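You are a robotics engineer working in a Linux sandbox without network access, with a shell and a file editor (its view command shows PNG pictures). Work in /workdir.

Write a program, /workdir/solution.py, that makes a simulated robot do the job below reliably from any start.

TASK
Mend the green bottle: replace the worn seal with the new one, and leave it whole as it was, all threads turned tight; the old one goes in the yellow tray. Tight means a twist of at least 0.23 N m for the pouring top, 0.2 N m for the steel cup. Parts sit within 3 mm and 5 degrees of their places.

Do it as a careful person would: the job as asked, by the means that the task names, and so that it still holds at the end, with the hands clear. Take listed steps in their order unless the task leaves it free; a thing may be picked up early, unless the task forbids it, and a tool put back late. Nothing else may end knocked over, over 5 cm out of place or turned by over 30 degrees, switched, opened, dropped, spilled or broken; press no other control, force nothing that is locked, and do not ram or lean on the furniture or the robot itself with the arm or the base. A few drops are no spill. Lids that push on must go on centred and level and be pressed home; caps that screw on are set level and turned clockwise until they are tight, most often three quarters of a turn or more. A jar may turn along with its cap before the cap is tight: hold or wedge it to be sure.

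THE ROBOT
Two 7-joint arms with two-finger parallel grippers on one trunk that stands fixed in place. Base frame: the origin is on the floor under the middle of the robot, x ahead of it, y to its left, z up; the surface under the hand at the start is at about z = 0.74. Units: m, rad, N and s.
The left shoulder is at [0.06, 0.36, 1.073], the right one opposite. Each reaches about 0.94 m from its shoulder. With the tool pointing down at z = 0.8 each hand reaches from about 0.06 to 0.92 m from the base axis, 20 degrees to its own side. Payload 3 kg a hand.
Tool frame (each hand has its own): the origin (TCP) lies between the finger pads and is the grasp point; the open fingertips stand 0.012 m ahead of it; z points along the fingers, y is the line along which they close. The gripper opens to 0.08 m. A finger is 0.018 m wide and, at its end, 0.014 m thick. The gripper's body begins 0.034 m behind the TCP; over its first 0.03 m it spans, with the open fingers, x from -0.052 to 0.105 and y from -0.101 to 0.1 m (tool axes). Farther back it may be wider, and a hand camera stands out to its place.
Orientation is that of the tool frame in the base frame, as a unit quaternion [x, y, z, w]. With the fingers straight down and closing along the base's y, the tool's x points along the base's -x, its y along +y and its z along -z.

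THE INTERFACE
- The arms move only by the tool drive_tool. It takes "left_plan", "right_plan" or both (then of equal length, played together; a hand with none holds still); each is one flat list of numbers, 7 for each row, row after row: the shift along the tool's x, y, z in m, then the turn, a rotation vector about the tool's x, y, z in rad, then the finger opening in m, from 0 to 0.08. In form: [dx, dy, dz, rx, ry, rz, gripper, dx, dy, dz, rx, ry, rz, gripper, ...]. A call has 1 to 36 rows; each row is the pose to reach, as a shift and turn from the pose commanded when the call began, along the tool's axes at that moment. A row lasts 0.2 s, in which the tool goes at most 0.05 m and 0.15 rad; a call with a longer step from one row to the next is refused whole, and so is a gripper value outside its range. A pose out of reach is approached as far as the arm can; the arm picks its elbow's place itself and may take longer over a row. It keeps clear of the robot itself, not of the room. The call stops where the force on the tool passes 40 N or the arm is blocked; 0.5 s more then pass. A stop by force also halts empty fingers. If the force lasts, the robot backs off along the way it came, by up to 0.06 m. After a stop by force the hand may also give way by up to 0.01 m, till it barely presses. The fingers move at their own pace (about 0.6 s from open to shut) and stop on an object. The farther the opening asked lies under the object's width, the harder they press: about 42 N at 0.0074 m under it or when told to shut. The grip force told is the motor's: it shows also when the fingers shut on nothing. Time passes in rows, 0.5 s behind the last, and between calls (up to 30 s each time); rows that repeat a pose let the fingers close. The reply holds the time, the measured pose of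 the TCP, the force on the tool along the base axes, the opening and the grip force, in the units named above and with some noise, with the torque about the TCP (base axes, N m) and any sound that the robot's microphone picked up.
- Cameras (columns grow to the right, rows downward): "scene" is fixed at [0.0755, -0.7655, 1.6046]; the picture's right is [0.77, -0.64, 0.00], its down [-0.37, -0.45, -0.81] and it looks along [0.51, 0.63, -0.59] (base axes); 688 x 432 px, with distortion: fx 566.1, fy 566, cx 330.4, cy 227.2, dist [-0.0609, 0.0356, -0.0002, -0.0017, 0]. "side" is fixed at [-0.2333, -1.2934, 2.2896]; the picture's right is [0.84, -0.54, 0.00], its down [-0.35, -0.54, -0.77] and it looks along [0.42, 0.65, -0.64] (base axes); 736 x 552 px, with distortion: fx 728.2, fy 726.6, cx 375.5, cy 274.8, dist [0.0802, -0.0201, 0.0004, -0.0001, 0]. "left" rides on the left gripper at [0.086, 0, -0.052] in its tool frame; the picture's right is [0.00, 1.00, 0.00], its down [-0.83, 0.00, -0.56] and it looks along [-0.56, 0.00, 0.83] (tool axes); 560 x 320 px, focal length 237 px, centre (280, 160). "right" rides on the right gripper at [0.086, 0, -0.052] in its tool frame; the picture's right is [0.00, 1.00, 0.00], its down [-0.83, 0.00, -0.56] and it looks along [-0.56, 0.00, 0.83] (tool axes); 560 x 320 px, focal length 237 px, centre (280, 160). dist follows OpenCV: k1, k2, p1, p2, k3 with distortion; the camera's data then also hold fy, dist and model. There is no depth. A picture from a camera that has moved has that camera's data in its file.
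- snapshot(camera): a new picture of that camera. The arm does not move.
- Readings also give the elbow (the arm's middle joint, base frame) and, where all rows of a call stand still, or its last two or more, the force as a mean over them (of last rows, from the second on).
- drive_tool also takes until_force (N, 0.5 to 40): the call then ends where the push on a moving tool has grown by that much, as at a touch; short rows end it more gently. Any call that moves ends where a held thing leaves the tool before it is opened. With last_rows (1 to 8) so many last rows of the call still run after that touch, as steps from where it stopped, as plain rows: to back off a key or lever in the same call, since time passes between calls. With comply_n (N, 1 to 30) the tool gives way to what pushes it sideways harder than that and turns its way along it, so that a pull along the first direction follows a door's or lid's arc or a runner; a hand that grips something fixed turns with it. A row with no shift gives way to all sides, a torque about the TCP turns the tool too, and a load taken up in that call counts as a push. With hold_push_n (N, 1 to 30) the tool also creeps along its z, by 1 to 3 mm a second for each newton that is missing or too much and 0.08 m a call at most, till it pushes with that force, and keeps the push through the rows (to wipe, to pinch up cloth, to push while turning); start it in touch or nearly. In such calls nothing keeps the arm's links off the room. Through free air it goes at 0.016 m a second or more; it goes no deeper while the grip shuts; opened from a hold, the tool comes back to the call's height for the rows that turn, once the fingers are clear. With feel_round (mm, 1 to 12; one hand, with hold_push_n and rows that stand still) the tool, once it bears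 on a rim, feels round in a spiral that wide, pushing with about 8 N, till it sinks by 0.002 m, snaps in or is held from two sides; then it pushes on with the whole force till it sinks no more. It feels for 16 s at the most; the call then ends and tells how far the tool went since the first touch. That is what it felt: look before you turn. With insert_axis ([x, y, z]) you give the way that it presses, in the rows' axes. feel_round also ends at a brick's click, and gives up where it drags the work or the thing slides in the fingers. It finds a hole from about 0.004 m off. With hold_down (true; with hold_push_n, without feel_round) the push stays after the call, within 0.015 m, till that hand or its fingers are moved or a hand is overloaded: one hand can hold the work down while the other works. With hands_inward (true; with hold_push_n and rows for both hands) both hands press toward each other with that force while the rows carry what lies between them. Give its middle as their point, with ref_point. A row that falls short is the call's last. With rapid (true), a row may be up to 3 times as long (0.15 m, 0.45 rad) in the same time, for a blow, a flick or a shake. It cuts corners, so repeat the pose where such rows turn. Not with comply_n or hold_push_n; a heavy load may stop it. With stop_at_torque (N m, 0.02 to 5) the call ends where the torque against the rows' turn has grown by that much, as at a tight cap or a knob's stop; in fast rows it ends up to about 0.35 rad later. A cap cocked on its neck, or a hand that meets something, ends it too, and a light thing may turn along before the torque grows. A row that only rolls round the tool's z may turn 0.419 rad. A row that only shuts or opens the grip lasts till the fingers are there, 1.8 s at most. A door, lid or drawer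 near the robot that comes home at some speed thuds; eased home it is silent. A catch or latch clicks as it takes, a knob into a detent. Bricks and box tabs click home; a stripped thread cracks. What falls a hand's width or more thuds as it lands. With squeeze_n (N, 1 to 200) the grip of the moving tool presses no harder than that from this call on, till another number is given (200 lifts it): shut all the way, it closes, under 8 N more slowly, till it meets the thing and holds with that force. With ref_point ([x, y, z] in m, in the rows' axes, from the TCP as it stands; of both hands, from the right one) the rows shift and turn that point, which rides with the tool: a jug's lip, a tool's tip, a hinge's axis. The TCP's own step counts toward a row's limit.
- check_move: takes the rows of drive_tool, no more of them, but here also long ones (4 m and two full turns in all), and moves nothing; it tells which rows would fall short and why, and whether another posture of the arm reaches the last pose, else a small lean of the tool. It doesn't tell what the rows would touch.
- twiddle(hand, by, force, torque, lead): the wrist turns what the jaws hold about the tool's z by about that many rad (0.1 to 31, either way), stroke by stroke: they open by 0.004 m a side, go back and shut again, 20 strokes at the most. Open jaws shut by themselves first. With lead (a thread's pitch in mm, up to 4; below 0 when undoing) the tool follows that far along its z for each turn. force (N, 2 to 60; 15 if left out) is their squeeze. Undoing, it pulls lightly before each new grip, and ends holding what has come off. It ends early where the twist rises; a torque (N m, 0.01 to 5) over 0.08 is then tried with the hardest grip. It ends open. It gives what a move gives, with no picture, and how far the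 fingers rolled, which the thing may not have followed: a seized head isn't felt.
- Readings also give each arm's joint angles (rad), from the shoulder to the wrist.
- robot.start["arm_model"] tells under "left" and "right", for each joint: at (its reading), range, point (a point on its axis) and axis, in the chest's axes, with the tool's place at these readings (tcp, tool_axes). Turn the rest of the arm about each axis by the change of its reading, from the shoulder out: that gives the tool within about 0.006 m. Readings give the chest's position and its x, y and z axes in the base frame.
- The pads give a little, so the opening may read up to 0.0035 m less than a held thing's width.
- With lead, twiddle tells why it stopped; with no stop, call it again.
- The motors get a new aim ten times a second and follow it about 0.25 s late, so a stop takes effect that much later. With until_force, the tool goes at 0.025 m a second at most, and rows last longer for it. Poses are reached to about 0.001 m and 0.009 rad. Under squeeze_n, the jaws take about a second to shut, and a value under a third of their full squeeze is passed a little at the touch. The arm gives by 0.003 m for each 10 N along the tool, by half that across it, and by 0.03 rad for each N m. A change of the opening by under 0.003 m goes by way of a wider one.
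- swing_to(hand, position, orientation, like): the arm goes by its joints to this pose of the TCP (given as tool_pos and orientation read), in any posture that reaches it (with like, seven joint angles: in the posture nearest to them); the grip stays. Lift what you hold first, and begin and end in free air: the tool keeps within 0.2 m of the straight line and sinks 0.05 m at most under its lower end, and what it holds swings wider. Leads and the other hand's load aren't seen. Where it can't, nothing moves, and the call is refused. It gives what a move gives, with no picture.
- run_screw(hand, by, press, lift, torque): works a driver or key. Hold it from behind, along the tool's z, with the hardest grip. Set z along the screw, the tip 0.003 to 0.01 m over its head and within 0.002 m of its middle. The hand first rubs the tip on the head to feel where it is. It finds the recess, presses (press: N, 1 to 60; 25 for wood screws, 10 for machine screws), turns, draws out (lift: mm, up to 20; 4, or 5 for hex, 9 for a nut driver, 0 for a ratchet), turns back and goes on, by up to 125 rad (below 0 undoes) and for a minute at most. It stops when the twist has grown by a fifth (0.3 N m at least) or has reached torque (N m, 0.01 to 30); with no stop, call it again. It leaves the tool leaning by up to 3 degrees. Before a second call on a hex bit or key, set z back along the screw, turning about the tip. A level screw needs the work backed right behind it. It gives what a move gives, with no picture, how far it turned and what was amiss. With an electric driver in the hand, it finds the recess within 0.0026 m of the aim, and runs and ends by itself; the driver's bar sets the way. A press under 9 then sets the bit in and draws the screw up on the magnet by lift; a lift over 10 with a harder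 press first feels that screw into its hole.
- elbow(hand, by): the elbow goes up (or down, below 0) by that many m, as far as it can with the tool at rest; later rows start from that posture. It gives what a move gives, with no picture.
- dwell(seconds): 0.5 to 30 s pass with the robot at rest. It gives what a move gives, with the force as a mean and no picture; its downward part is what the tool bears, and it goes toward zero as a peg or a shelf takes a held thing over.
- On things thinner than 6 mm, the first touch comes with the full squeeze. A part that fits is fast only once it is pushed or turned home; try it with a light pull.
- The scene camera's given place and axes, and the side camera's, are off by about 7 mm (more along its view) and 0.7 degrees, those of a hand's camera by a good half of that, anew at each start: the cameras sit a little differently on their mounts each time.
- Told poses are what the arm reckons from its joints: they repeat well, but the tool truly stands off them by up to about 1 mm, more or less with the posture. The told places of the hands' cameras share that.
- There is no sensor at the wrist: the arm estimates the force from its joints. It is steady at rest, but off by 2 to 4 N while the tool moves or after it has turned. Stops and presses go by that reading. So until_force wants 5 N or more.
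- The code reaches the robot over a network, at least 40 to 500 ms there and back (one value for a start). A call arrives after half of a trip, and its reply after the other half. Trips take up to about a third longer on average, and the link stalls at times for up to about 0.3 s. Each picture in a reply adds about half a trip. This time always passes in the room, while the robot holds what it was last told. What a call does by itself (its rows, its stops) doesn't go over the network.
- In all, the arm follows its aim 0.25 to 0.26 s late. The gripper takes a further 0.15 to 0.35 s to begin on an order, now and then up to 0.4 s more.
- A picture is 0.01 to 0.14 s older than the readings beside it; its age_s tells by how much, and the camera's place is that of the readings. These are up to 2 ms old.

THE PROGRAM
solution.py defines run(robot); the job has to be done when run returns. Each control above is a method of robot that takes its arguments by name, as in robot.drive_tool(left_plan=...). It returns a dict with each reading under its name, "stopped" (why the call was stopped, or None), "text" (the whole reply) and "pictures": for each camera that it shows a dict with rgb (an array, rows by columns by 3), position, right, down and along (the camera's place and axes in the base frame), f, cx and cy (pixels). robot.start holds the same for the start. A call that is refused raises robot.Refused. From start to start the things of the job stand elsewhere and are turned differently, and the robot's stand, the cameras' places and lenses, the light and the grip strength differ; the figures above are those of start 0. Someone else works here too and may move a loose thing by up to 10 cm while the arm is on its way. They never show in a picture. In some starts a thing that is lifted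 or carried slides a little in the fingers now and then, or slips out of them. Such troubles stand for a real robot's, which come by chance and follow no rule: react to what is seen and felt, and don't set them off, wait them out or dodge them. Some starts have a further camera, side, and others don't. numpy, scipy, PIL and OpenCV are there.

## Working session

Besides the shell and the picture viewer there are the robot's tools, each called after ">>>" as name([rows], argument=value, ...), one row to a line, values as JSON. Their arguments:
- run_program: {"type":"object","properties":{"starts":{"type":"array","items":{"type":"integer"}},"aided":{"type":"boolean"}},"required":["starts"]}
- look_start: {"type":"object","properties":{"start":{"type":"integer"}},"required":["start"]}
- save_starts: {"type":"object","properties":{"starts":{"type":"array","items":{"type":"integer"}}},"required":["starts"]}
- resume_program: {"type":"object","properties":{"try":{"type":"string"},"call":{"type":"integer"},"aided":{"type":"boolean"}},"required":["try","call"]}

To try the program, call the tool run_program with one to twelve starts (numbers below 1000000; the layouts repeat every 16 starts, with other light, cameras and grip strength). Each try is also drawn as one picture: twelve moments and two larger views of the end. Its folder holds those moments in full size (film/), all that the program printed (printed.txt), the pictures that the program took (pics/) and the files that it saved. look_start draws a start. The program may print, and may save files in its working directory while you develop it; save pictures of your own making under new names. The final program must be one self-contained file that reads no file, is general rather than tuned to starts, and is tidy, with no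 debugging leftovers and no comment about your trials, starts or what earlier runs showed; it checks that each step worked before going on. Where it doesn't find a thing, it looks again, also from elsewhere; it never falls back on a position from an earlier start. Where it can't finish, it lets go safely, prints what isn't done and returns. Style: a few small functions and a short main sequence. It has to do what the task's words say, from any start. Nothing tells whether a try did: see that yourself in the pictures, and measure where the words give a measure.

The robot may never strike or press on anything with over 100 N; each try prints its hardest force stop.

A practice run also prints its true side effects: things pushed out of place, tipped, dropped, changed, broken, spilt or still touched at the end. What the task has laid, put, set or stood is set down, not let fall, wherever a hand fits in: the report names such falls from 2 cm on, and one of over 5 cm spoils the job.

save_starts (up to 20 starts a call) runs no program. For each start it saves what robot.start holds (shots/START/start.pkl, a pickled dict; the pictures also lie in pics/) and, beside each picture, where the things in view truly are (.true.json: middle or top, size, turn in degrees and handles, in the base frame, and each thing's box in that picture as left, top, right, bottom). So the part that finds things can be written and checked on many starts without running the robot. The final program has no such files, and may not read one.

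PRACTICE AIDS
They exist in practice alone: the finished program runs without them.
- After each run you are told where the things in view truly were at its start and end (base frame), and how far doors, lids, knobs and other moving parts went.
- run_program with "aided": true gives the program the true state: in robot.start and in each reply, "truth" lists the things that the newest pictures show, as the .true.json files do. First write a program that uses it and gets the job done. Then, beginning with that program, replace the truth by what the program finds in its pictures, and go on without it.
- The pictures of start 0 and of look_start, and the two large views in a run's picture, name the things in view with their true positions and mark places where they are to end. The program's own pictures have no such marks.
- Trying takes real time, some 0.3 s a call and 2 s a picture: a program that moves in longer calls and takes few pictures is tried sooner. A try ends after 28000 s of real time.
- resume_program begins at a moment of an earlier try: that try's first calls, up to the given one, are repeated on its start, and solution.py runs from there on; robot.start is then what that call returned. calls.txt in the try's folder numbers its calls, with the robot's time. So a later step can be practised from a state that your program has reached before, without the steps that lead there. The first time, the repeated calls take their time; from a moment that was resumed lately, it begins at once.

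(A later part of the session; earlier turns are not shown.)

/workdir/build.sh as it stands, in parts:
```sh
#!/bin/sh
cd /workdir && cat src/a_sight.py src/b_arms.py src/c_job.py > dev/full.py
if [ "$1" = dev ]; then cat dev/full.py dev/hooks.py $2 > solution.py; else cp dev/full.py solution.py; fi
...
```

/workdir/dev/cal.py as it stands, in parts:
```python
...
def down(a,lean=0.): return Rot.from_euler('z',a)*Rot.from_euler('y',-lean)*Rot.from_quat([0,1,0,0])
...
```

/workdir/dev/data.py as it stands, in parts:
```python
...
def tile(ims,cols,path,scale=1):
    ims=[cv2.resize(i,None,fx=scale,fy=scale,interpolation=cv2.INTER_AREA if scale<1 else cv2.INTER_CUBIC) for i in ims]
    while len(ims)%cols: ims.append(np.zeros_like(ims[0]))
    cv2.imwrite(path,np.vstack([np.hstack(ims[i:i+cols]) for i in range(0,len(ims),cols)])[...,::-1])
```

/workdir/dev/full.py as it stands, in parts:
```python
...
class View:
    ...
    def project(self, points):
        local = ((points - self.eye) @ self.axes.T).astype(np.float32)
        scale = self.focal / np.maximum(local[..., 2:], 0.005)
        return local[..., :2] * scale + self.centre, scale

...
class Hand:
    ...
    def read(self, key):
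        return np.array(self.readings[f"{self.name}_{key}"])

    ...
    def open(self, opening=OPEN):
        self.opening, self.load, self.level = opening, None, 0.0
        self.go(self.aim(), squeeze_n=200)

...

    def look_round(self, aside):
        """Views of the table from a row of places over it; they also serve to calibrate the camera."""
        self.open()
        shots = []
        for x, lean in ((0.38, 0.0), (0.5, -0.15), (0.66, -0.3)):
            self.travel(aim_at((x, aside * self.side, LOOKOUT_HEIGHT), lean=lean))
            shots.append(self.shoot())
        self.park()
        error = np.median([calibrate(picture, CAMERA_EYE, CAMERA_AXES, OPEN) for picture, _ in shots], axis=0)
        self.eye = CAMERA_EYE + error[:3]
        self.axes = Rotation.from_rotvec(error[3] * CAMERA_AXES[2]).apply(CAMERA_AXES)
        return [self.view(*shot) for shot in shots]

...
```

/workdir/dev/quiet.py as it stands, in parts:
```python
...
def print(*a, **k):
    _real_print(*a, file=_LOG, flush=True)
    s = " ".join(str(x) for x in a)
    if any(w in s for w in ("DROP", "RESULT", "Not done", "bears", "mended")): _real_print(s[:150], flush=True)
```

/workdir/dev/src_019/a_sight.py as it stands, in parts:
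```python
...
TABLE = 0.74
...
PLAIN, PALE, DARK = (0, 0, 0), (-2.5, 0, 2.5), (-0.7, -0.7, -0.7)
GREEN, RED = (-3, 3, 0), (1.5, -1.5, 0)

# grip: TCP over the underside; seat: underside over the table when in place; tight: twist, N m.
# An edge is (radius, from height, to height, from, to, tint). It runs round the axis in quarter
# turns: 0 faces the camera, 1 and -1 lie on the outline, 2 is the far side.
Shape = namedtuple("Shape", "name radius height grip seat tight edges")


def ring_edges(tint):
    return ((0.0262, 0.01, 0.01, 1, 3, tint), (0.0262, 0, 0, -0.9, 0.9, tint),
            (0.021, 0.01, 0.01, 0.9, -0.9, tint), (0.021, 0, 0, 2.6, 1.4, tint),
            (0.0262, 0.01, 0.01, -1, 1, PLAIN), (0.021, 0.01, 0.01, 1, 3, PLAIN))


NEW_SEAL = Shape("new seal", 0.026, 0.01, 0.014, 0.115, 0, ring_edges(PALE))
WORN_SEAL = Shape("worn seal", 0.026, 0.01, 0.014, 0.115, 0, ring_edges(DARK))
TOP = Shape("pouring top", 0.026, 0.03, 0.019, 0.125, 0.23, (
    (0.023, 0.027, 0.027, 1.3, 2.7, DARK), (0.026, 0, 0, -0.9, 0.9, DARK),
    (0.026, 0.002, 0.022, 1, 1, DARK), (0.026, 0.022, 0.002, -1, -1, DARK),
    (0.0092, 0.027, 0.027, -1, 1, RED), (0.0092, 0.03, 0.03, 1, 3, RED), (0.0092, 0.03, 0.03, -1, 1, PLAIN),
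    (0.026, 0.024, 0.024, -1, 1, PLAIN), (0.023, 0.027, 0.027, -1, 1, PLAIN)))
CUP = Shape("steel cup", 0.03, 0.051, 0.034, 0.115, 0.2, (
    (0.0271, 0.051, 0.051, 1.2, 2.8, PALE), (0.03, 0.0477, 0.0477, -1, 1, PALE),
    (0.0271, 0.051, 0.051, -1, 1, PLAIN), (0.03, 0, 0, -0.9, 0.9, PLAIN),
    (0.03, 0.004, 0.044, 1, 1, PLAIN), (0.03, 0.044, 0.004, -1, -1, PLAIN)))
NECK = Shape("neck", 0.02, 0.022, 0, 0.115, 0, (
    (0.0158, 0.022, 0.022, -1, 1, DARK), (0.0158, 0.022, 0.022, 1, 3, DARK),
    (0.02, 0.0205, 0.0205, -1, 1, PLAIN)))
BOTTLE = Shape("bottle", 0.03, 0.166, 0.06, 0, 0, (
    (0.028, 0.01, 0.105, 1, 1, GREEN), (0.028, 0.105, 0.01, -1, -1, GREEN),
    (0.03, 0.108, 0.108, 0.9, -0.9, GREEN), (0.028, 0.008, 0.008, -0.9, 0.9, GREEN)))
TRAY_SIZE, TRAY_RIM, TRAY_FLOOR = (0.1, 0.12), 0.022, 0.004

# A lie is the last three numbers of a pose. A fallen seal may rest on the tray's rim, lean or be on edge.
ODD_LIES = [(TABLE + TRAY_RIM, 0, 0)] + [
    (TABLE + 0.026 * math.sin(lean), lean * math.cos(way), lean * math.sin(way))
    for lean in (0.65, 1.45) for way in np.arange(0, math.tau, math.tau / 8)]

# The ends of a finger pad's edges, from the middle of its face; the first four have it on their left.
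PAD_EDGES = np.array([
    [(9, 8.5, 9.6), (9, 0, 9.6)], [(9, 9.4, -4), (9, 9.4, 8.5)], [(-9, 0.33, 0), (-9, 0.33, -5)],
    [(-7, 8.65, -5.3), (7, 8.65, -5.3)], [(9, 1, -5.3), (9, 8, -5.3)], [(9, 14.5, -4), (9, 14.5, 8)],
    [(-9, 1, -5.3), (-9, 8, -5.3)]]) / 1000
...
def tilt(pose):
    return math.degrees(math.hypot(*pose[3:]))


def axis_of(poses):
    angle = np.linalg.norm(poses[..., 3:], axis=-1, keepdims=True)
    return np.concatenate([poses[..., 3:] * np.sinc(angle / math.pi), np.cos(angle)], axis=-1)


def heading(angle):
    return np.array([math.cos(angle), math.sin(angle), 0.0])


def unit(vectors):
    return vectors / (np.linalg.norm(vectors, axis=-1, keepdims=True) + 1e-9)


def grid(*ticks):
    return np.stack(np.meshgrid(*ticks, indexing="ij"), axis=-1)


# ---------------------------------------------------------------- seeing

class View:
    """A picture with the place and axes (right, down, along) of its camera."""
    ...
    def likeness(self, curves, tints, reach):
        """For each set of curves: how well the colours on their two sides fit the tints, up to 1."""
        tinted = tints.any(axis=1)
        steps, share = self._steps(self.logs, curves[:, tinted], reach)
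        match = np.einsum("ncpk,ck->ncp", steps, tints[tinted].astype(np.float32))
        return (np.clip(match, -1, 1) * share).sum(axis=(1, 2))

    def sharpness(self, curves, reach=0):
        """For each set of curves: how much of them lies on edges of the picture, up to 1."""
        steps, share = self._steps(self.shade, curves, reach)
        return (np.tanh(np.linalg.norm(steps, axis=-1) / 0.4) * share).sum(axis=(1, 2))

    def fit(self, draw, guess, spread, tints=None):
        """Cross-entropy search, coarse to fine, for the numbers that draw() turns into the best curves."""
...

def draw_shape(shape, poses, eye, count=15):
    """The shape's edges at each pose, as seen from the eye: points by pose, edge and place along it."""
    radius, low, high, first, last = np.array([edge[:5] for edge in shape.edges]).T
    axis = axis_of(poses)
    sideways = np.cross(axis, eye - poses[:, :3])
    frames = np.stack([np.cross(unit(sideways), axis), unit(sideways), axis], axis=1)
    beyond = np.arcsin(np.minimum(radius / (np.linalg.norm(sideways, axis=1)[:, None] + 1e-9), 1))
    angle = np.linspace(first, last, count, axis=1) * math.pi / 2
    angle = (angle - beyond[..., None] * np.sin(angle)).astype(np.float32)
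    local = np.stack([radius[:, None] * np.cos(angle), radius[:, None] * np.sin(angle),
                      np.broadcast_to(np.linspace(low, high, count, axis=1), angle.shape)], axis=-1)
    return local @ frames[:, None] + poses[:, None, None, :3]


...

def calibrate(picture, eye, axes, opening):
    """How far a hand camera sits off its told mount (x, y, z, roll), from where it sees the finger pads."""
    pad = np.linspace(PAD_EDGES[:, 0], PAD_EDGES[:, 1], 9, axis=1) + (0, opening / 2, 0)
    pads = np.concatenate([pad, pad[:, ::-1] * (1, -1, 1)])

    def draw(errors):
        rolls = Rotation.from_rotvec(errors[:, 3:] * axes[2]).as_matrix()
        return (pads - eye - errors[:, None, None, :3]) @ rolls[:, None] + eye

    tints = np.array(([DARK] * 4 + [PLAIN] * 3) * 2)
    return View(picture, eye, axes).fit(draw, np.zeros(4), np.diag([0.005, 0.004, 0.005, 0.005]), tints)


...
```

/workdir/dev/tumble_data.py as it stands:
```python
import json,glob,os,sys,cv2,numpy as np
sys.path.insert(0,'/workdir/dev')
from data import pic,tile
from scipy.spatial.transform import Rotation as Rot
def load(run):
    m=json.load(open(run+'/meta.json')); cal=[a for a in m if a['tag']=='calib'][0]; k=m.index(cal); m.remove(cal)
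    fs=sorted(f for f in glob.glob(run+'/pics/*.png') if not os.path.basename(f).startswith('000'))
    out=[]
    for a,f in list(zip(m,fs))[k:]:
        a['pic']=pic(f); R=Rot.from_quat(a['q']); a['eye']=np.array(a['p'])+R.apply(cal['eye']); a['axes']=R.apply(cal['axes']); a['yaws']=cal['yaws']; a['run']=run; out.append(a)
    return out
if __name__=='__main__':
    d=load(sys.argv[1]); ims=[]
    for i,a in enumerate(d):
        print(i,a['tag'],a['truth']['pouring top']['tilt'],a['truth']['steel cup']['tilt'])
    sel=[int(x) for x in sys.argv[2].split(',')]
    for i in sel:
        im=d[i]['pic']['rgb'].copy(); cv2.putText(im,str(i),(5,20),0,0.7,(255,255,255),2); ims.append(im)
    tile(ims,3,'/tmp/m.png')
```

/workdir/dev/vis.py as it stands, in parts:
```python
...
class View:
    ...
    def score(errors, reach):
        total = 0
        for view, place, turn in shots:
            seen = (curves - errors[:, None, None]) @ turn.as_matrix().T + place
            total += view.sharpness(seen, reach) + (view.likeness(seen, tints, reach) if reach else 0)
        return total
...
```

View /tmp/m.png

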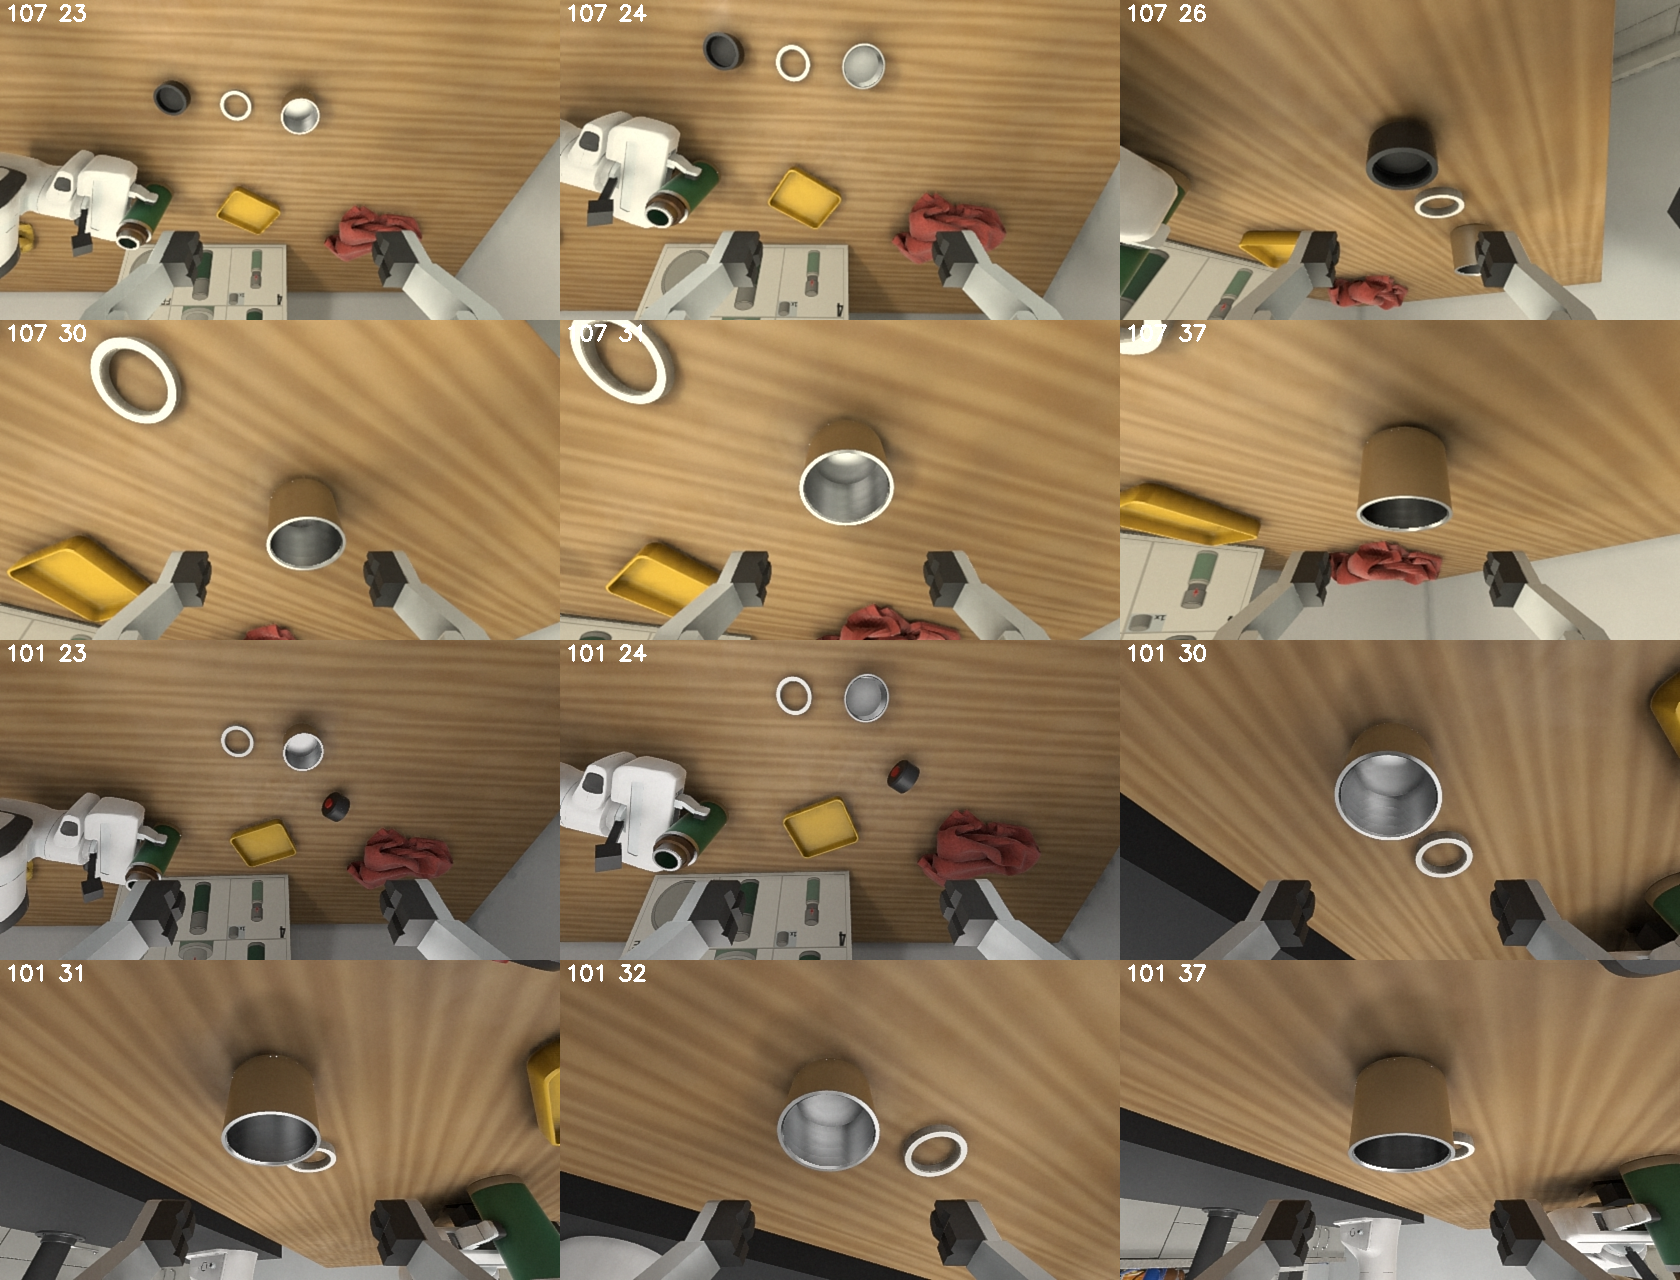

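```bash
cd /workdir && python - <<'E'
import re
s=open('src/a_sight.py').read()
old=s[s.index('# grip: TCP over'):s.index('TRAY_SIZE, TRAY_RIM')]
new='''# grip: TCP over the underside; seat: underside over the table when in place; tight: twist, N m.
# looks: the edges seen when the thing is upright and, for a cap, on its side and upside down.
# An edge is (radius, from height, to height, from, to, tint), with heights toward the nearer end.
# It runs round the axis in quarter turns: 0 faces the camera, 1 and -1 lie on the outline.
Shape = namedtuple("Shape", "name radius height grip seat tight looks")


def ring_edges(tint):
    return ((0.0262, 0.01, 0.01, 1, 3, tint), (0.0262, 0, 0, -0.9, 0.9, tint),
            (0.021, 0.01, 0.01, 0.9, -0.9, tint), (0.021, 0, 0, 2.6, 1.4, tint),
            (0.0262, 0.01, 0.01, -1, 1, PLAIN), (0.021, 0.01, 0.01, 1, 3, PLAIN))


def wall_edges(radius, low, high, tint):
    return ((radius, low, low, -1, 1, tint), (radius, low, high, 1, 1, tint), (radius, high, low, -1, -1, tint))


def mouth_edges(outer, inner, height, near, far):
    return ((outer, height, height, -1, 1, near), (outer, height, height, 1, 3, far),
            (inner, height, height, -1, 1, PLAIN), (inner, height, height, 1, 3, PLAIN))


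NEW_SEAL = Shape("new seal", 0.026, 0.01, 0.014, 0.115, 0, (ring_edges(PALE),))
WORN_SEAL = Shape("worn seal", 0.026, 0.01, 0.014, 0.115, 0, (ring_edges(DARK),))
TOP = Shape("pouring top", 0.026, 0.03, 0.019, 0.125, 0.23, (
    ((0.023, 0.027, 0.027, 1.3, 2.7, DARK), (0.026, 0, 0, -0.9, 0.9, DARK),
     (0.026, 0.002, 0.022, 1, 1, DARK), (0.026, 0.022, 0.002, -1, -1, DARK),
     (0.0092, 0.027, 0.027, -1, 1, RED), (0.0092, 0.03, 0.03, 1, 3, RED), (0.0092, 0.03, 0.03, -1, 1, PLAIN),
     (0.026, 0.024, 0.024, -1, 1, PLAIN), (0.023, 0.027, 0.027, -1, 1, PLAIN)),
    wall_edges(0.026, 0.002, 0.028, DARK) + ((0.026, 0.028, 0.028, 1, 3, DARK), (0.026, 0.028, 0.028, -1, 1, PLAIN)),
    wall_edges(0.026, 0.006, 0.03, DARK) + mouth_edges(0.026, 0.0205, 0.03, PLAIN, DARK)))
CUP = Shape("steel cup", 0.03, 0.051, 0.034, 0.115, 0.2, (
    ((0.0271, 0.051, 0.051, 1.2, 2.8, PALE), (0.03, 0.0477, 0.0477, -1, 1, PALE),
     (0.0271, 0.051, 0.051, -1, 1, PLAIN), (0.03, 0, 0, -0.9, 0.9, PLAIN),
     (0.03, 0.004, 0.044, 1, 1, PLAIN), (0.03, 0.044, 0.004, -1, -1, PLAIN)),
    wall_edges(0.03, 0.001, 0.05, PALE) + ((0.03, 0.05, 0.05, 1, 3, PLAIN), (0.03, 0.05, 0.05, -1, 1, PLAIN)),
    wall_edges(0.03, 0.003, 0.047, PLAIN) + mouth_edges(0.03, 0.027, 0.051, PALE, PALE)))
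NECK = Shape("neck", 0.02, 0.022, 0, 0.115, 0, (
    ((0.0158, 0.022, 0.022, -1, 1, DARK), (0.0158, 0.022, 0.022, 1, 3, DARK),
     (0.02, 0.0205, 0.0205, -1, 1, PLAIN)),))
BOTTLE = Shape("bottle", 0.03, 0.166, 0.06, 0, 0, (
    ((0.028, 0.01, 0.105, 1, 1, GREEN), (0.028, 0.105, 0.01, -1, -1, GREEN),
     (0.03, 0.108, 0.108, 0.9, -0.9, GREEN), (0.028, 0.008, 0.008, -0.9, 0.9, GREEN)),))
'''
s=s.replace(old,new)
old=s[s.index('# A lie is the last'):s.index('# The ends of a finger')]
s=s.replace(old,'')
s=s.replace('''# ---------------------------------------------------------------- seeing
''','''def middle_of(shape, poses):
    return poses[..., :3] + axis_of(poses) * shape.height / 2


def tumbled(shape, pose):
    """1 for a cap on its side, 2 for one upside down, else 0."""
    return min(round(tilt(pose) / 90), len(shape.looks) - 1)


def lies_of(shape, fallen):
    """The last three numbers of the poses that a thing may rest in; once fallen, it may lean or be upset."""
    def leaning(height, lean, count, step):
        return [(TABLE + height, *lean * heading(step * number)[:2]) for number in range(count)]

    lies = [(TABLE, 0, 0)]
    if fallen and shape.tight:
        lies += leaning(shape.radius, math.pi / 2, 6, math.pi / 6) + [(TABLE + shape.height, math.pi, 0)]
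    elif fallen and shape is not BOTTLE:
        lies += [(TABLE + TRAY_RIM, 0, 0)]
        for lean in (0.65, 1.45):
            lies += leaning(shape.radius * math.sin(lean), lean, 8, math.pi / 4)
    return lies


# ---------------------------------------------------------------- seeing
''')
old=s[s.index('def draw_shape'):s.index('def calibrate')]
new='''def edges_of(shape, pose):
    """The figures of the edges that a thing shows at this pose, and their tints."""
    edges = shape.looks[tumbled(shape, pose)]
    return np.array([edge[:5] for edge in edges]), np.array([edge[5] for edge in edges])


def draw_shape(shape, edges, poses, eye, count=15):
    """The shape's edges at each pose, as seen from the eye: points by pose, edge and place along it."""
    radius, low, high, first, last = (edges - np.array([0, 1, 1, 0, 0]) * shape.height / 2).T
    axis, middle = axis_of(poses), middle_of(shape, poses)
    axis *= np.sign(np.sum(axis * (eye - middle), axis=1, keepdims=True))
    sideways = np.cross(axis, eye - middle)
    frames = np.stack([np.cross(unit(sideways), axis), unit(sideways), axis], axis=1)
    beyond = np.arcsin(np.minimum(radius / (np.linalg.norm(sideways, axis=1)[:, None] + 1e-9), 1))
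    angle = np.linspace(first, last, count, axis=1) * math.pi / 2
    angle = (angle - beyond[..., None] * np.sin(angle)).astype(np.float32)
    local = np.stack([radius[:, None] * np.cos(angle), radius[:, None] * np.sin(angle),
                      np.broadcast_to(np.linspace(low, high, count, axis=1), angle.shape)], axis=-1)
    return local @ frames[:, None] + middle[:, None, None]


def spot(shape, views, xs, ys, lie, taken):
    """The pose on this grid, away from taken places, that looks most like the shape; and its score."""
    poses = grid(xs, ys, *lie).reshape(len(xs), len(ys), 5)
    maps, (edges, tints) = [], edges_of(shape, poses[0, 0])
    for view in views:
        scores = np.array([view.likeness(draw_shape(shape, edges, row, view.eye, 7), tints, 0.0025)
                           for row in poses])
        if tilt(poses[0, 0]) > 20 and not shape.tight:      # seen edge-on, a ring would fit any line
            scores *= unit(view.eye - poses[..., :3]) @ axis_of(poses[0, 0]) > 0.55
        maps.append(cv2.GaussianBlur(cv2.dilate(scores, np.ones((3, 3))), (3, 3), 0.5))
    scores = np.sort(maps, axis=0)[-2:].mean(axis=0)
    for place in taken:
        scores[np.linalg.norm(poses[..., :2] - place[:2], axis=-1) < 0.04] = -1
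    return poses.reshape(-1, 5)[scores.argmax()], scores.max()


def measure(shape, view, guess, spread):
    """The pose near the guess that fits the view best, and how well it fits, up to 1."""
    edges, tints = edges_of(shape, guess)
    pose = view.fit(lambda poses: draw_shape(shape, edges, poses, view.eye), guess, np.diag(spread), tints)
    curves = draw_shape(shape, edges, pose[None], view.eye)
    return pose, (view.likeness(curves, tints, 0.0015)[0] + view.sharpness(curves)[0]) / 2


'''
s=s.replace(old,new)
open('src/a_sight.py','w').write(s)
E
cat > dev/t_tumble.py <<'E'
import sys,time,glob; sys.path.insert(0,'/workdir/dev')
from tumble_data import *
import tumble_data, data
exec(open('/workdir/src/a_sight.py').read())
np.set_printoptions(precision=3,suppress=True,linewidth=170)
def judge(shape,view,c):
    out=[]
    span=0.003*np.arange(-20,21)
    for lie in lies_of(shape,True):
        g,sc=spot(shape,[view],c[0]+span,c[1]+span,lie,[])
        out.append((tumbled(shape,g),g,sc))
    res=[]
    for k in range(3):
        _,g,sc=max([o for o in out if o[0]==k],key=lambda o:o[2])
        p,f=measure(shape,view,g,(0.004,0.004,0.003,0.08,0.08))
        e,t=edges_of(shape,g); cv=draw_shape(shape,e,p[None],view.eye)
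        res.append((f,p,sc,view.likeness(cv,t,0.0015)[0],view.sharpness(cv)[0],cv))
    return res
def items():
    for r in ('101','104','107'):
        for i,a in enumerate(tumble_data.load('runs/021_start'+r)):
            if a['tag'].startswith('look_round') or a['w']<0.0625: continue
            for shape in (TOP,CUP):
                t=a['truth'][shape.name]; c=np.array(t['centre'])
                if np.linalg.norm(c-a['p'])<0.102 and c[2]<0.78 and abs(a['w']-2*shape.radius-0.012)<0.002: yield r,i,a,shape,t,c
if __name__=='__main__':
  ims=[]
  for r,i,a,shape,t,c in items():
    view=View(a['pic'],a['eye'],a['axes']); t0=time.time(); res=judge(shape,view,c)
    k=round(t['tilt']/90); best=int(np.argmax([x[0] for x in res])); p=res[k][1]
    yaw=a['yaws'][shape.name]; d=(math.degrees(math.atan2(p[4],p[3])-yaw)+90)%180-90 if k==1 else 0
    print(r,'%2d'%i,shape.name[:5],k,'OK ' if best==k else 'BAD','fit',np.array([x[0] for x in res]),'like',np.array([x[3] for x in res]),'sharp',np.array([x[4] for x in res]),'err',((middle_of(shape,p)-c)*1e3).round(0),'tilt %.0f dir %.0f'%(tilt(p),d),'%.1fs'%(time.time()-t0))
E
OMP_NUM_THREADS=1 python dev/t_tumble.py | sort -k3,4 -s
```

```text
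101  0 pouri 0 OK  fit [0.914 0.357 0.818] like [0.975 0.331 0.947] sharp [0.852 0.383 0.69 ] err [ 1.  1. -1.] tilt 0 dir 0 1.1s
101 36 pouri 0 OK  fit [0.778 0.522 0.67 ] like [0.801 0.594 0.836] sharp [0.755 0.449 0.505] err [ 0. -0.  2.] tilt 1 dir 0 1.0s
101 43 pouri 0 OK  fit [0.818 0.607 0.715] like [0.858 0.684 0.865] sharp [0.777 0.53  0.564] err [ 0.  0. -0.] tilt 1 dir 0 1.0s
101 44 pouri 0 OK  fit [0.824 0.632 0.73 ] like [0.883 0.746 0.891] sharp [0.764 0.519 0.568] err [0. 0. 0.] tilt 1 dir 0 1.1s
101 45 pouri 0 OK  fit [0.92  0.678 0.83 ] like [0.995 0.803 0.986] sharp [0.845 0.552 0.673] err [-0.  0. -1.] tilt 0 dir 0 1.1s
101 46 pouri 0 OK  fit [0.797 0.591 0.717] like [0.798 0.665 0.859] sharp [0.796 0.517 0.575] err [ 0.  0. -1.] tilt 1 dir 0 1.0s
101 51 pouri 0 OK  fit [0.916 0.466 0.826] like [0.988 0.444 0.964] sharp [0.844 0.488 0.688] err [ 0.  1. -1.] tilt 0 dir 0 0.9s
104  0 pouri 0 OK  fit [0.914 0.696 0.821] like [0.957 0.804 0.938] sharp [0.872 0.588 0.703] err [-1. -1. -1.] tilt 1 dir 0 0.9s
107  0 pouri 0 OK  fit [0.898 0.528 0.805] like [0.956 0.606 0.933] sharp [0.839 0.45  0.678] err [ 0.  1. -1.] tilt 1 dir 0 1.1s
107 53 pouri 0 OK  fit [0.697 0.569 0.596] like [0.691 0.633 0.717] sharp [0.702 0.504 0.475] err [-1. -0.  2.] tilt 1 dir 0 1.1s
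101 19 pouri 1 OK  fit [0.267 0.934 0.519] like [0.2   0.988 0.604] sharp [0.334 0.881 0.434] err [ 1.  1. -3.] tilt 90 dir -2 1.0s
101 26 pouri 1 OK  fit [0.449 0.875 0.587] like [0.493 0.967 0.717] sharp [0.406 0.783 0.457] err [ 3.  4. -4.] tilt 92 dir -3 1.0s
101 27 pouri 1 OK  fit [0.411 0.97  0.625] like [0.373 0.992 0.847] sharp [0.449 0.947 0.403] err [ 1.  0. -4.] tilt 89 dir -2 1.0s
101 28 pouri 1 OK  fit [0.535 0.881 0.588] like [0.627 0.973 0.727] sharp [0.443 0.79  0.448] err [ 3.  4. -4.] tilt 92 dir -3 1.0s
101 29 pouri 1 OK  fit [0.375 0.777 0.496] like [0.359 0.853 0.574] sharp [0.392 0.702 0.418] err [ 4.  3. -5.] tilt 93 dir -3 1.0s
101 34 pouri 1 OK  fit [0.519 0.76  0.648] like [0.598 0.738 0.831] sharp [0.441 0.782 0.464] err [ 4.  6. -2.] tilt 91 dir -3 1.0s
101 53 pouri 1 OK  fit [0.445 0.862 0.576] like [0.479 0.916 0.712] sharp [0.412 0.808 0.44 ] err [-2. -3. -3.] tilt 88 dir 0 0.9s
104  2 pouri 1 OK  fit [0.345 0.844 0.536] like [0.319 0.956 0.63 ] sharp [0.372 0.732 0.441] err [-0.  4. -3.] tilt 93 dir -0 1.0s
104  9 pouri 1 OK  fit [0.517 0.935 0.606] like [0.532 0.97  0.761] sharp [0.503 0.899 0.452] err [-1. -0. -5.] tilt 90 dir -0 1.0s
104 10 pouri 1 OK  fit [0.478 0.85  0.565] like [0.48  0.893 0.669] sharp [0.475 0.807 0.461] err [ 2. -0. -4.] tilt 90 dir 1 1.0s
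104 11 pouri 1 OK  fit [0.382 0.888 0.506] like [0.417 0.969 0.575] sharp [0.347 0.806 0.437] err [ 1.  1. -3.] tilt 91 dir -2 1.0s
104 12 pouri 1 OK  fit [0.476 0.94  0.674] like [0.522 0.982 0.874] sharp [0.429 0.898 0.475] err [-3. -0. -3.] tilt 90 dir -1 0.9s
104 17 pouri 1 OK  fit [0.549 0.951 0.714] like [0.653 0.965 0.901] sharp [0.444 0.938 0.527] err [-2. -1. -3.] tilt 89 dir -1 1.0s
107  2 pouri 1 OK  fit [0.444 0.828 0.565] like [0.48  0.911 0.695] sharp [0.408 0.746 0.435] err [-4. -4. -5.] tilt 88 dir -4 1.1s
107  9 pouri 1 OK  fit [0.458 0.92  0.617] like [0.437 0.975 0.76 ] sharp [0.48  0.865 0.474] err [-1. -1. -5.] tilt 90 dir -3 1.1s
107 10 pouri 1 OK  fit [0.526 0.874 0.576] like [0.562 0.935 0.713] sharp [0.489 0.813 0.44 ] err [-1. -2. -3.] tilt 88 dir -0 1.1s
107 11 pouri 1 OK  fit [0.26  0.815 0.424] like [0.218 0.866 0.483] sharp [0.301 0.765 0.366] err [ 1. -3. -4.] tilt 90 dir -4 1.1s
107 12 pouri 1 OK  fit [0.564 0.888 0.621] like [0.66  0.977 0.784] sharp [0.467 0.798 0.459] err [-4. -5. -5.] tilt 88 dir -3 1.1s
107 17 pouri 1 BAD fit [0.54  0.567 0.677] like [0.638 0.572 0.837] sharp [0.441 0.563 0.518] err [-2. -3.  0.] tilt 122 dir 54 1.1s
107 36 pouri 1 OK  fit [0.415 0.904 0.551] like [0.404 0.965 0.662] sharp [0.425 0.842 0.44 ] err [-0.  1. -4.] tilt 90 dir 0 1.1s
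107 43 pouri 1 OK  fit [0.528 0.838 0.65 ] like [0.588 0.899 0.782] sharp [0.469 0.777 0.517] err [ 3.  5. -3.] tilt 91 dir -1 1.1s
107 44 pouri 1 OK  fit [0.401 0.738 0.566] like [0.37  0.788 0.636] sharp [0.433 0.689 0.496] err [ 6.  2. -4.] tilt 92 dir -1 1.1s
107 45 pouri 1 OK  fit [0.241 0.704 0.4  ] like [0.202 0.778 0.393] sharp [0.279 0.63  0.407] err [ 4.  2. -6.] tilt 93 dir -1 1.1s
107 46 pouri 1 OK  fit [0.495 0.894 0.562] like [0.497 0.957 0.667] sharp [0.492 0.83  0.457] err [-1.  1. -5.] tilt 90 dir 0 1.1s
107 51 pouri 1 OK  fit [0.459 0.823 0.595] like [0.496 0.858 0.745] sharp [0.422 0.789 0.445] err [ 4.  6. -3.] tilt 91 dir -0 1.1s
101  2 pouri 2 OK  fit [0.502 0.336 0.684] like [0.536 0.217 0.748] sharp [0.467 0.455 0.621] err [ -3.  -6. -13.] tilt 197 dir 0 1.0s
101  9 pouri 2 OK  fit [0.615 0.663 0.819] like [0.599 0.796 0.864] sharp [0.63  0.53  0.775] err [ 0.  0. -1.] tilt 179 dir 0 1.0s
101 10 pouri 2 OK  fit [0.547 0.629 0.681] like [0.517 0.755 0.685] sharp [0.577 0.504 0.678] err [-0.  0. -1.] tilt 182 dir 0 1.0s
101 11 pouri 2 OK  fit [0.523 0.564 0.604] like [0.458 0.584 0.543] sharp [0.587 0.544 0.666] err [-0. -0. -0.] tilt 180 dir 0 1.0s
101 12 pouri 2 OK  fit [0.532 0.592 0.643] like [0.51  0.702 0.609] sharp [0.553 0.481 0.677] err [-0.  0. -0.] tilt 180 dir 0 1.0s
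101 17 pouri 2 OK  fit [0.622 0.766 0.842] like [0.597 0.917 0.866] sharp [0.647 0.616 0.817] err [ 1.  1. -1.] tilt 179 dir 0 1.0s
104 19 pouri 2 OK  fit [0.422 0.478 0.574] like [0.376 0.584 0.55 ] sharp [0.468 0.372 0.599] err [ 0. -0. -1.] tilt 178 dir 0 1.1s
107 19 pouri 2 OK  fit [0.411 0.452 0.578] like [0.302 0.481 0.641] sharp [0.52  0.423 0.514] err [ -4.   1. -10.] tilt 205 dir 0 1.1s
107 26 pouri 2 OK  fit [0.612 0.692 0.815] like [0.604 0.821 0.833] sharp [0.62  0.562 0.797] err [ 0.  0. -1.] tilt 179 dir 0 1.1s
107 27 pouri 2 OK  fit [0.621 0.694 0.725] like [0.598 0.829 0.689] sharp [0.645 0.559 0.761] err [ 1.  0. -1.] tilt 178 dir 0 1.1s
107 28 pouri 2 OK  fit [0.629 0.75  0.862] like [0.634 0.92  0.924] sharp [0.625 0.581 0.8  ] err [ 1. -0. -2.] tilt 179 dir 0 1.1s
107 29 pouri 2 BAD fit [0.502 0.617 0.609] like [0.51  0.731 0.611] sharp [0.494 0.503 0.607] err [ 0.  0. -0.] tilt 181 dir 0 1.1s
107 34 pouri 2 OK  fit [0.621 0.753 0.762] like [0.678 0.907 0.741] sharp [0.565 0.599 0.782] err [ 1.  0. -1.] tilt 179 dir 0 1.1s
101  3 steel 0 OK  fit [0.768 0.318 0.632] like [0.94  0.349 0.85 ] sharp [0.597 0.288 0.414] err [ 0. -0.  0.] tilt 1 dir 0 0.8s
101 56 steel 0 OK  fit [0.805 0.518 0.705] like [0.951 0.654 0.904] sharp [0.659 0.381 0.505] err [0. 0. 1.] tilt 1 dir 0 0.7s
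104  3 steel 0 OK  fit [0.772 0.436 0.681] like [0.979 0.548 0.935] sharp [0.564 0.323 0.428] err [-1.  1.  1.] tilt 0 dir 0 0.9s
107  3 steel 0 OK  fit [0.761 0.475 0.675] like [0.973 0.529 0.926] sharp [0.548 0.422 0.425] err [ 0. -0.  1.] tilt 0 dir 0 0.8s
107 56 steel 0 OK  fit [0.771 0.488 0.685] like [0.913 0.576 0.885] sharp [0.629 0.4   0.485] err [-1. -0. -0.] tilt 1 dir 0 0.9s
101  5 steel 1 OK  fit [0.414 0.521 0.373] like [0.425 0.67  0.471] sharp [0.403 0.373 0.275] err [13. 11. -5.] tilt 104 dir 90 0.8s
101 13 steel 1 OK  fit [0.355 0.54  0.311] like [0.266 0.415 0.227] sharp [0.445 0.665 0.396] err [-2. -6. -4.] tilt 92 dir -1 0.8s
101 14 steel 1 BAD fit [0.418 0.345 0.422] like [0.411 0.338 0.453] sharp [0.425 0.351 0.391] err [-10.  -1.  -3.] tilt 86 dir 54 0.8s
101 15 steel 1 OK  fit [0.383 0.457 0.274] like [0.467 0.45  0.242] sharp [0.3   0.463 0.306] err [16.  7. -1.] tilt 74 dir -77 0.8s
101 16 steel 1 OK  fit [0.309 0.54  0.34 ] like [0.182 0.422 0.358] sharp [0.437 0.658 0.323] err [-1. -5. -4.] tilt 93 dir -2 0.8s
101 20 steel 1 OK  fit [0.511 0.563 0.346] like [0.642 0.582 0.393] sharp [0.38  0.544 0.3  ] err [-1. -3.  0.] tilt 85 dir -1 0.8s
101 39 steel 1 BAD fit [0.484 0.483 0.398] like [0.318 0.372 0.443] sharp [0.65  0.594 0.353] err [ 2.  2. -5.] tilt 87 dir 1 0.8s
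101 47 steel 1 OK  fit [0.37  0.375 0.325] like [0.412 0.392 0.351] sharp [0.328 0.359 0.3  ] err [  5. -40.  -3.] tilt 84 dir 48 0.8s
101 48 steel 1 OK  fit [0.416 0.479 0.408] like [0.474 0.466 0.527] sharp [0.357 0.493 0.288] err [-9. -6. -4.] tilt 106 dir -90 0.8s
101 49 steel 1 OK  fit [0.451 0.544 0.379] like [0.453 0.423 0.353] sharp [0.448 0.665 0.404] err [ 3.  3. -5.] tilt 86 dir 2 0.8s
101 50 steel 1 OK  fit [0.399 0.525 0.375] like [0.455 0.542 0.358] sharp [0.342 0.509 0.393] err [ 0.  6. -7.] tilt 103 dir -89 0.7s
101 54 steel 1 OK  fit [0.401 0.634 0.391] like [0.427 0.613 0.456] sharp [0.375 0.655 0.327] err [-0. -1. -0.] tilt 90 dir 0 0.6s
104  5 steel 1 OK  fit [0.423 0.468 0.353] like [0.548 0.566 0.393] sharp [0.298 0.37  0.314] err [-19.  -4.  -5.] tilt 77 dir 89 0.9s
104 13 steel 1 OK  fit [0.404 0.523 0.389] like [0.158 0.421 0.402] sharp [0.65  0.624 0.376] err [ 1.  2. -4.] tilt 87 dir -3 0.6s
104 14 steel 1 BAD fit [0.376 0.136 0.318] like [0.385 0.003 0.343] sharp [0.367 0.27  0.293] err [-6.  6. 11.] tilt 60 dir 31 0.6s
104 15 steel 1 OK  fit [0.399 0.454 0.332] like [0.458 0.444 0.347] sharp [0.34  0.464 0.316] err [-20.  -9. -12.] tilt 97 dir -90 0.6s
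104 16 steel 1 OK  fit [0.375 0.459 0.318] like [0.434 0.517 0.313] sharp [0.317 0.401 0.322] err [ 5. -4.  3.] tilt 89 dir 88 0.7s
104 20 steel 1 OK  fit [0.561 0.626 0.451] like [0.701 0.651 0.516] sharp [0.421 0.601 0.387] err [ 1.  1. -2.] tilt 89 dir -3 0.8s
107  5 steel 1 OK  fit [0.377 0.497 0.389] like [0.434 0.618 0.449] sharp [0.319 0.376 0.33 ] err [-14. -10. -11.] tilt 98 dir -90 0.8s
107 13 steel 1 OK  fit [0.403 0.468 0.376] like [0.181 0.325 0.351] sharp [0.626 0.611 0.401] err [ 2.  2. -4.] tilt 86 dir -1 0.9s
107 14 steel 1 BAD fit [0.475 0.381 0.473] like [0.553 0.288 0.564] sharp [0.398 0.475 0.382] err [ 7. -5.  8.] tilt 79 dir -74 0.9s
107 15 steel 1 OK  fit [0.413 0.471 0.356] like [0.534 0.506 0.437] sharp [0.292 0.436 0.275] err [-13.  -7. -10.] tilt 103 dir -90 0.8s
107 16 steel 1 OK  fit [0.432 0.453 0.323] like [0.533 0.445 0.347] sharp [0.33  0.46  0.299] err [ 0. -0. -0.] tilt 89 dir 1 0.9s
107 20 steel 1 OK  fit [0.251 0.605 0.407] like [0.129 0.551 0.446] sharp [0.372 0.658 0.368] err [ 3.  2. -2.] tilt 89 dir -1 0.8s
107 39 steel 1 OK  fit [0.457 0.46  0.403] like [0.339 0.298 0.326] sharp [0.575 0.622 0.479] err [-1. -1. -3.] tilt 93 dir 1 0.9s
107 47 steel 1 BAD fit [0.376 0.341 0.371] like [0.413 0.313 0.456] sharp [0.34  0.369 0.286] err [1. 0. 0.] tilt 89 dir -0 0.9s
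107 48 steel 1 OK  fit [0.406 0.46  0.399] like [0.492 0.488 0.49 ] sharp [0.321 0.433 0.308] err [ 30.  24. -28.] tilt 90 dir -79 0.8s
107 49 steel 1 OK  fit [0.443 0.526 0.356] like [0.46  0.418 0.358] sharp [0.427 0.634 0.354] err [-3. -1. -6.] tilt 93 dir 0 0.8s
107 50 steel 1 OK  fit [0.407 0.475 0.371] like [0.475 0.491 0.447] sharp [0.339 0.459 0.296] err [ 27.  24. -25.] tilt 94 dir -86 0.8s
107 54 steel 1 OK  fit [0.339 0.632 0.268] like [0.358 0.686 0.235] sharp [0.32  0.579 0.301] err [ 1.  1. -0.] tilt 90 dir 0 0.9s
101 22 steel 2 OK  fit [0.746 0.485 0.876] like [0.724 0.388 0.994] sharp [0.767 0.583 0.758] err [0. 0. 2.] tilt 180 dir 0 0.8s
101 30 steel 2 OK  fit [0.744 0.477 0.866] like [0.9   0.507 1.   ] sharp [0.589 0.447 0.733] err [0. 1. 1.] tilt 180 dir 0 0.8s
101 31 steel 2 OK  fit [0.753 0.338 0.843] like [ 0.899 -0.002  0.924] sharp [0.608 0.678 0.763] err [-0.  0. -0.] tilt 181 dir 0 0.8s
101 32 steel 2 OK  fit [0.737 0.439 0.829] like [0.903 0.472 1.   ] sharp [0.571 0.405 0.657] err [1. 1. 2.] tilt 181 dir 0 0.8s
101 33 steel 2 OK  fit [0.728 0.581 0.882] like [0.812 0.543 0.984] sharp [0.643 0.619 0.779] err [-0.  0.  1.] tilt 179 dir 0 0.8s
101 37 steel 2 OK  fit [0.797 0.306 0.835] like [0.991 0.187 0.897] sharp [0.603 0.424 0.772] err [-0. -0. -1.] tilt 180 dir 0 0.8s
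107 22 steel 2 OK  fit [0.688 0.388 0.866] like [0.668 0.321 1.   ] sharp [0.709 0.455 0.732] err [-0.  1.  1.] tilt 181 dir 0 0.8s
107 31 steel 2 OK  fit [0.755 0.629 0.885] like [0.857 0.644 0.999] sharp [0.653 0.614 0.77 ] err [-0.  0.  1.] tilt 179 dir 0 0.9s
107 32 steel 2 OK  fit [0.717 0.602 0.793] like [0.933 0.675 1.   ] sharp [0.5   0.528 0.585] err [ 0. -1.  1.] tilt 179 dir 0 0.9s
107 33 steel 2 OK  fit [0.737 0.453 0.871] like [0.86  0.324 0.999] sharp [0.614 0.582 0.743] err [1. 1. 1.] tilt 179 dir 0 0.9s
107 37 steel 2 OK  fit [0.799 0.405 0.867] like [0.995 0.353 0.999] sharp [0.603 0.458 0.736] err [ 0. -0.  1.] tilt 179 dir 0 0.9s
```

```bash
cd /workdir && python - <<'E'
import sys; sys.path.insert(0,'dev')
from t_tumble import *
ims=[]
for r,i,a,shape,t,c in items():
    if shape is CUP and t['tilt']==90 and r in('101','107'):
        view=View(a['pic'],a['eye'],a['axes']); u,v=view.project(c)[0].astype(int)
        im=np.pad(a['pic']['rgb'],((80,80),(80,80),(0,0)))[v:v+160,u:u+160]
        l=np.log(im.astype(float)+6); h=np.clip((l[...,2]-l[...,0]+1.3)/1.4*255,0,255).astype(np.uint8)
        ims.append(np.hstack([im,np.dstack([h]*3)]))
tile(ims[:20],4,'/tmp/m.png',1.3)
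E
```

```text
(no output)
```

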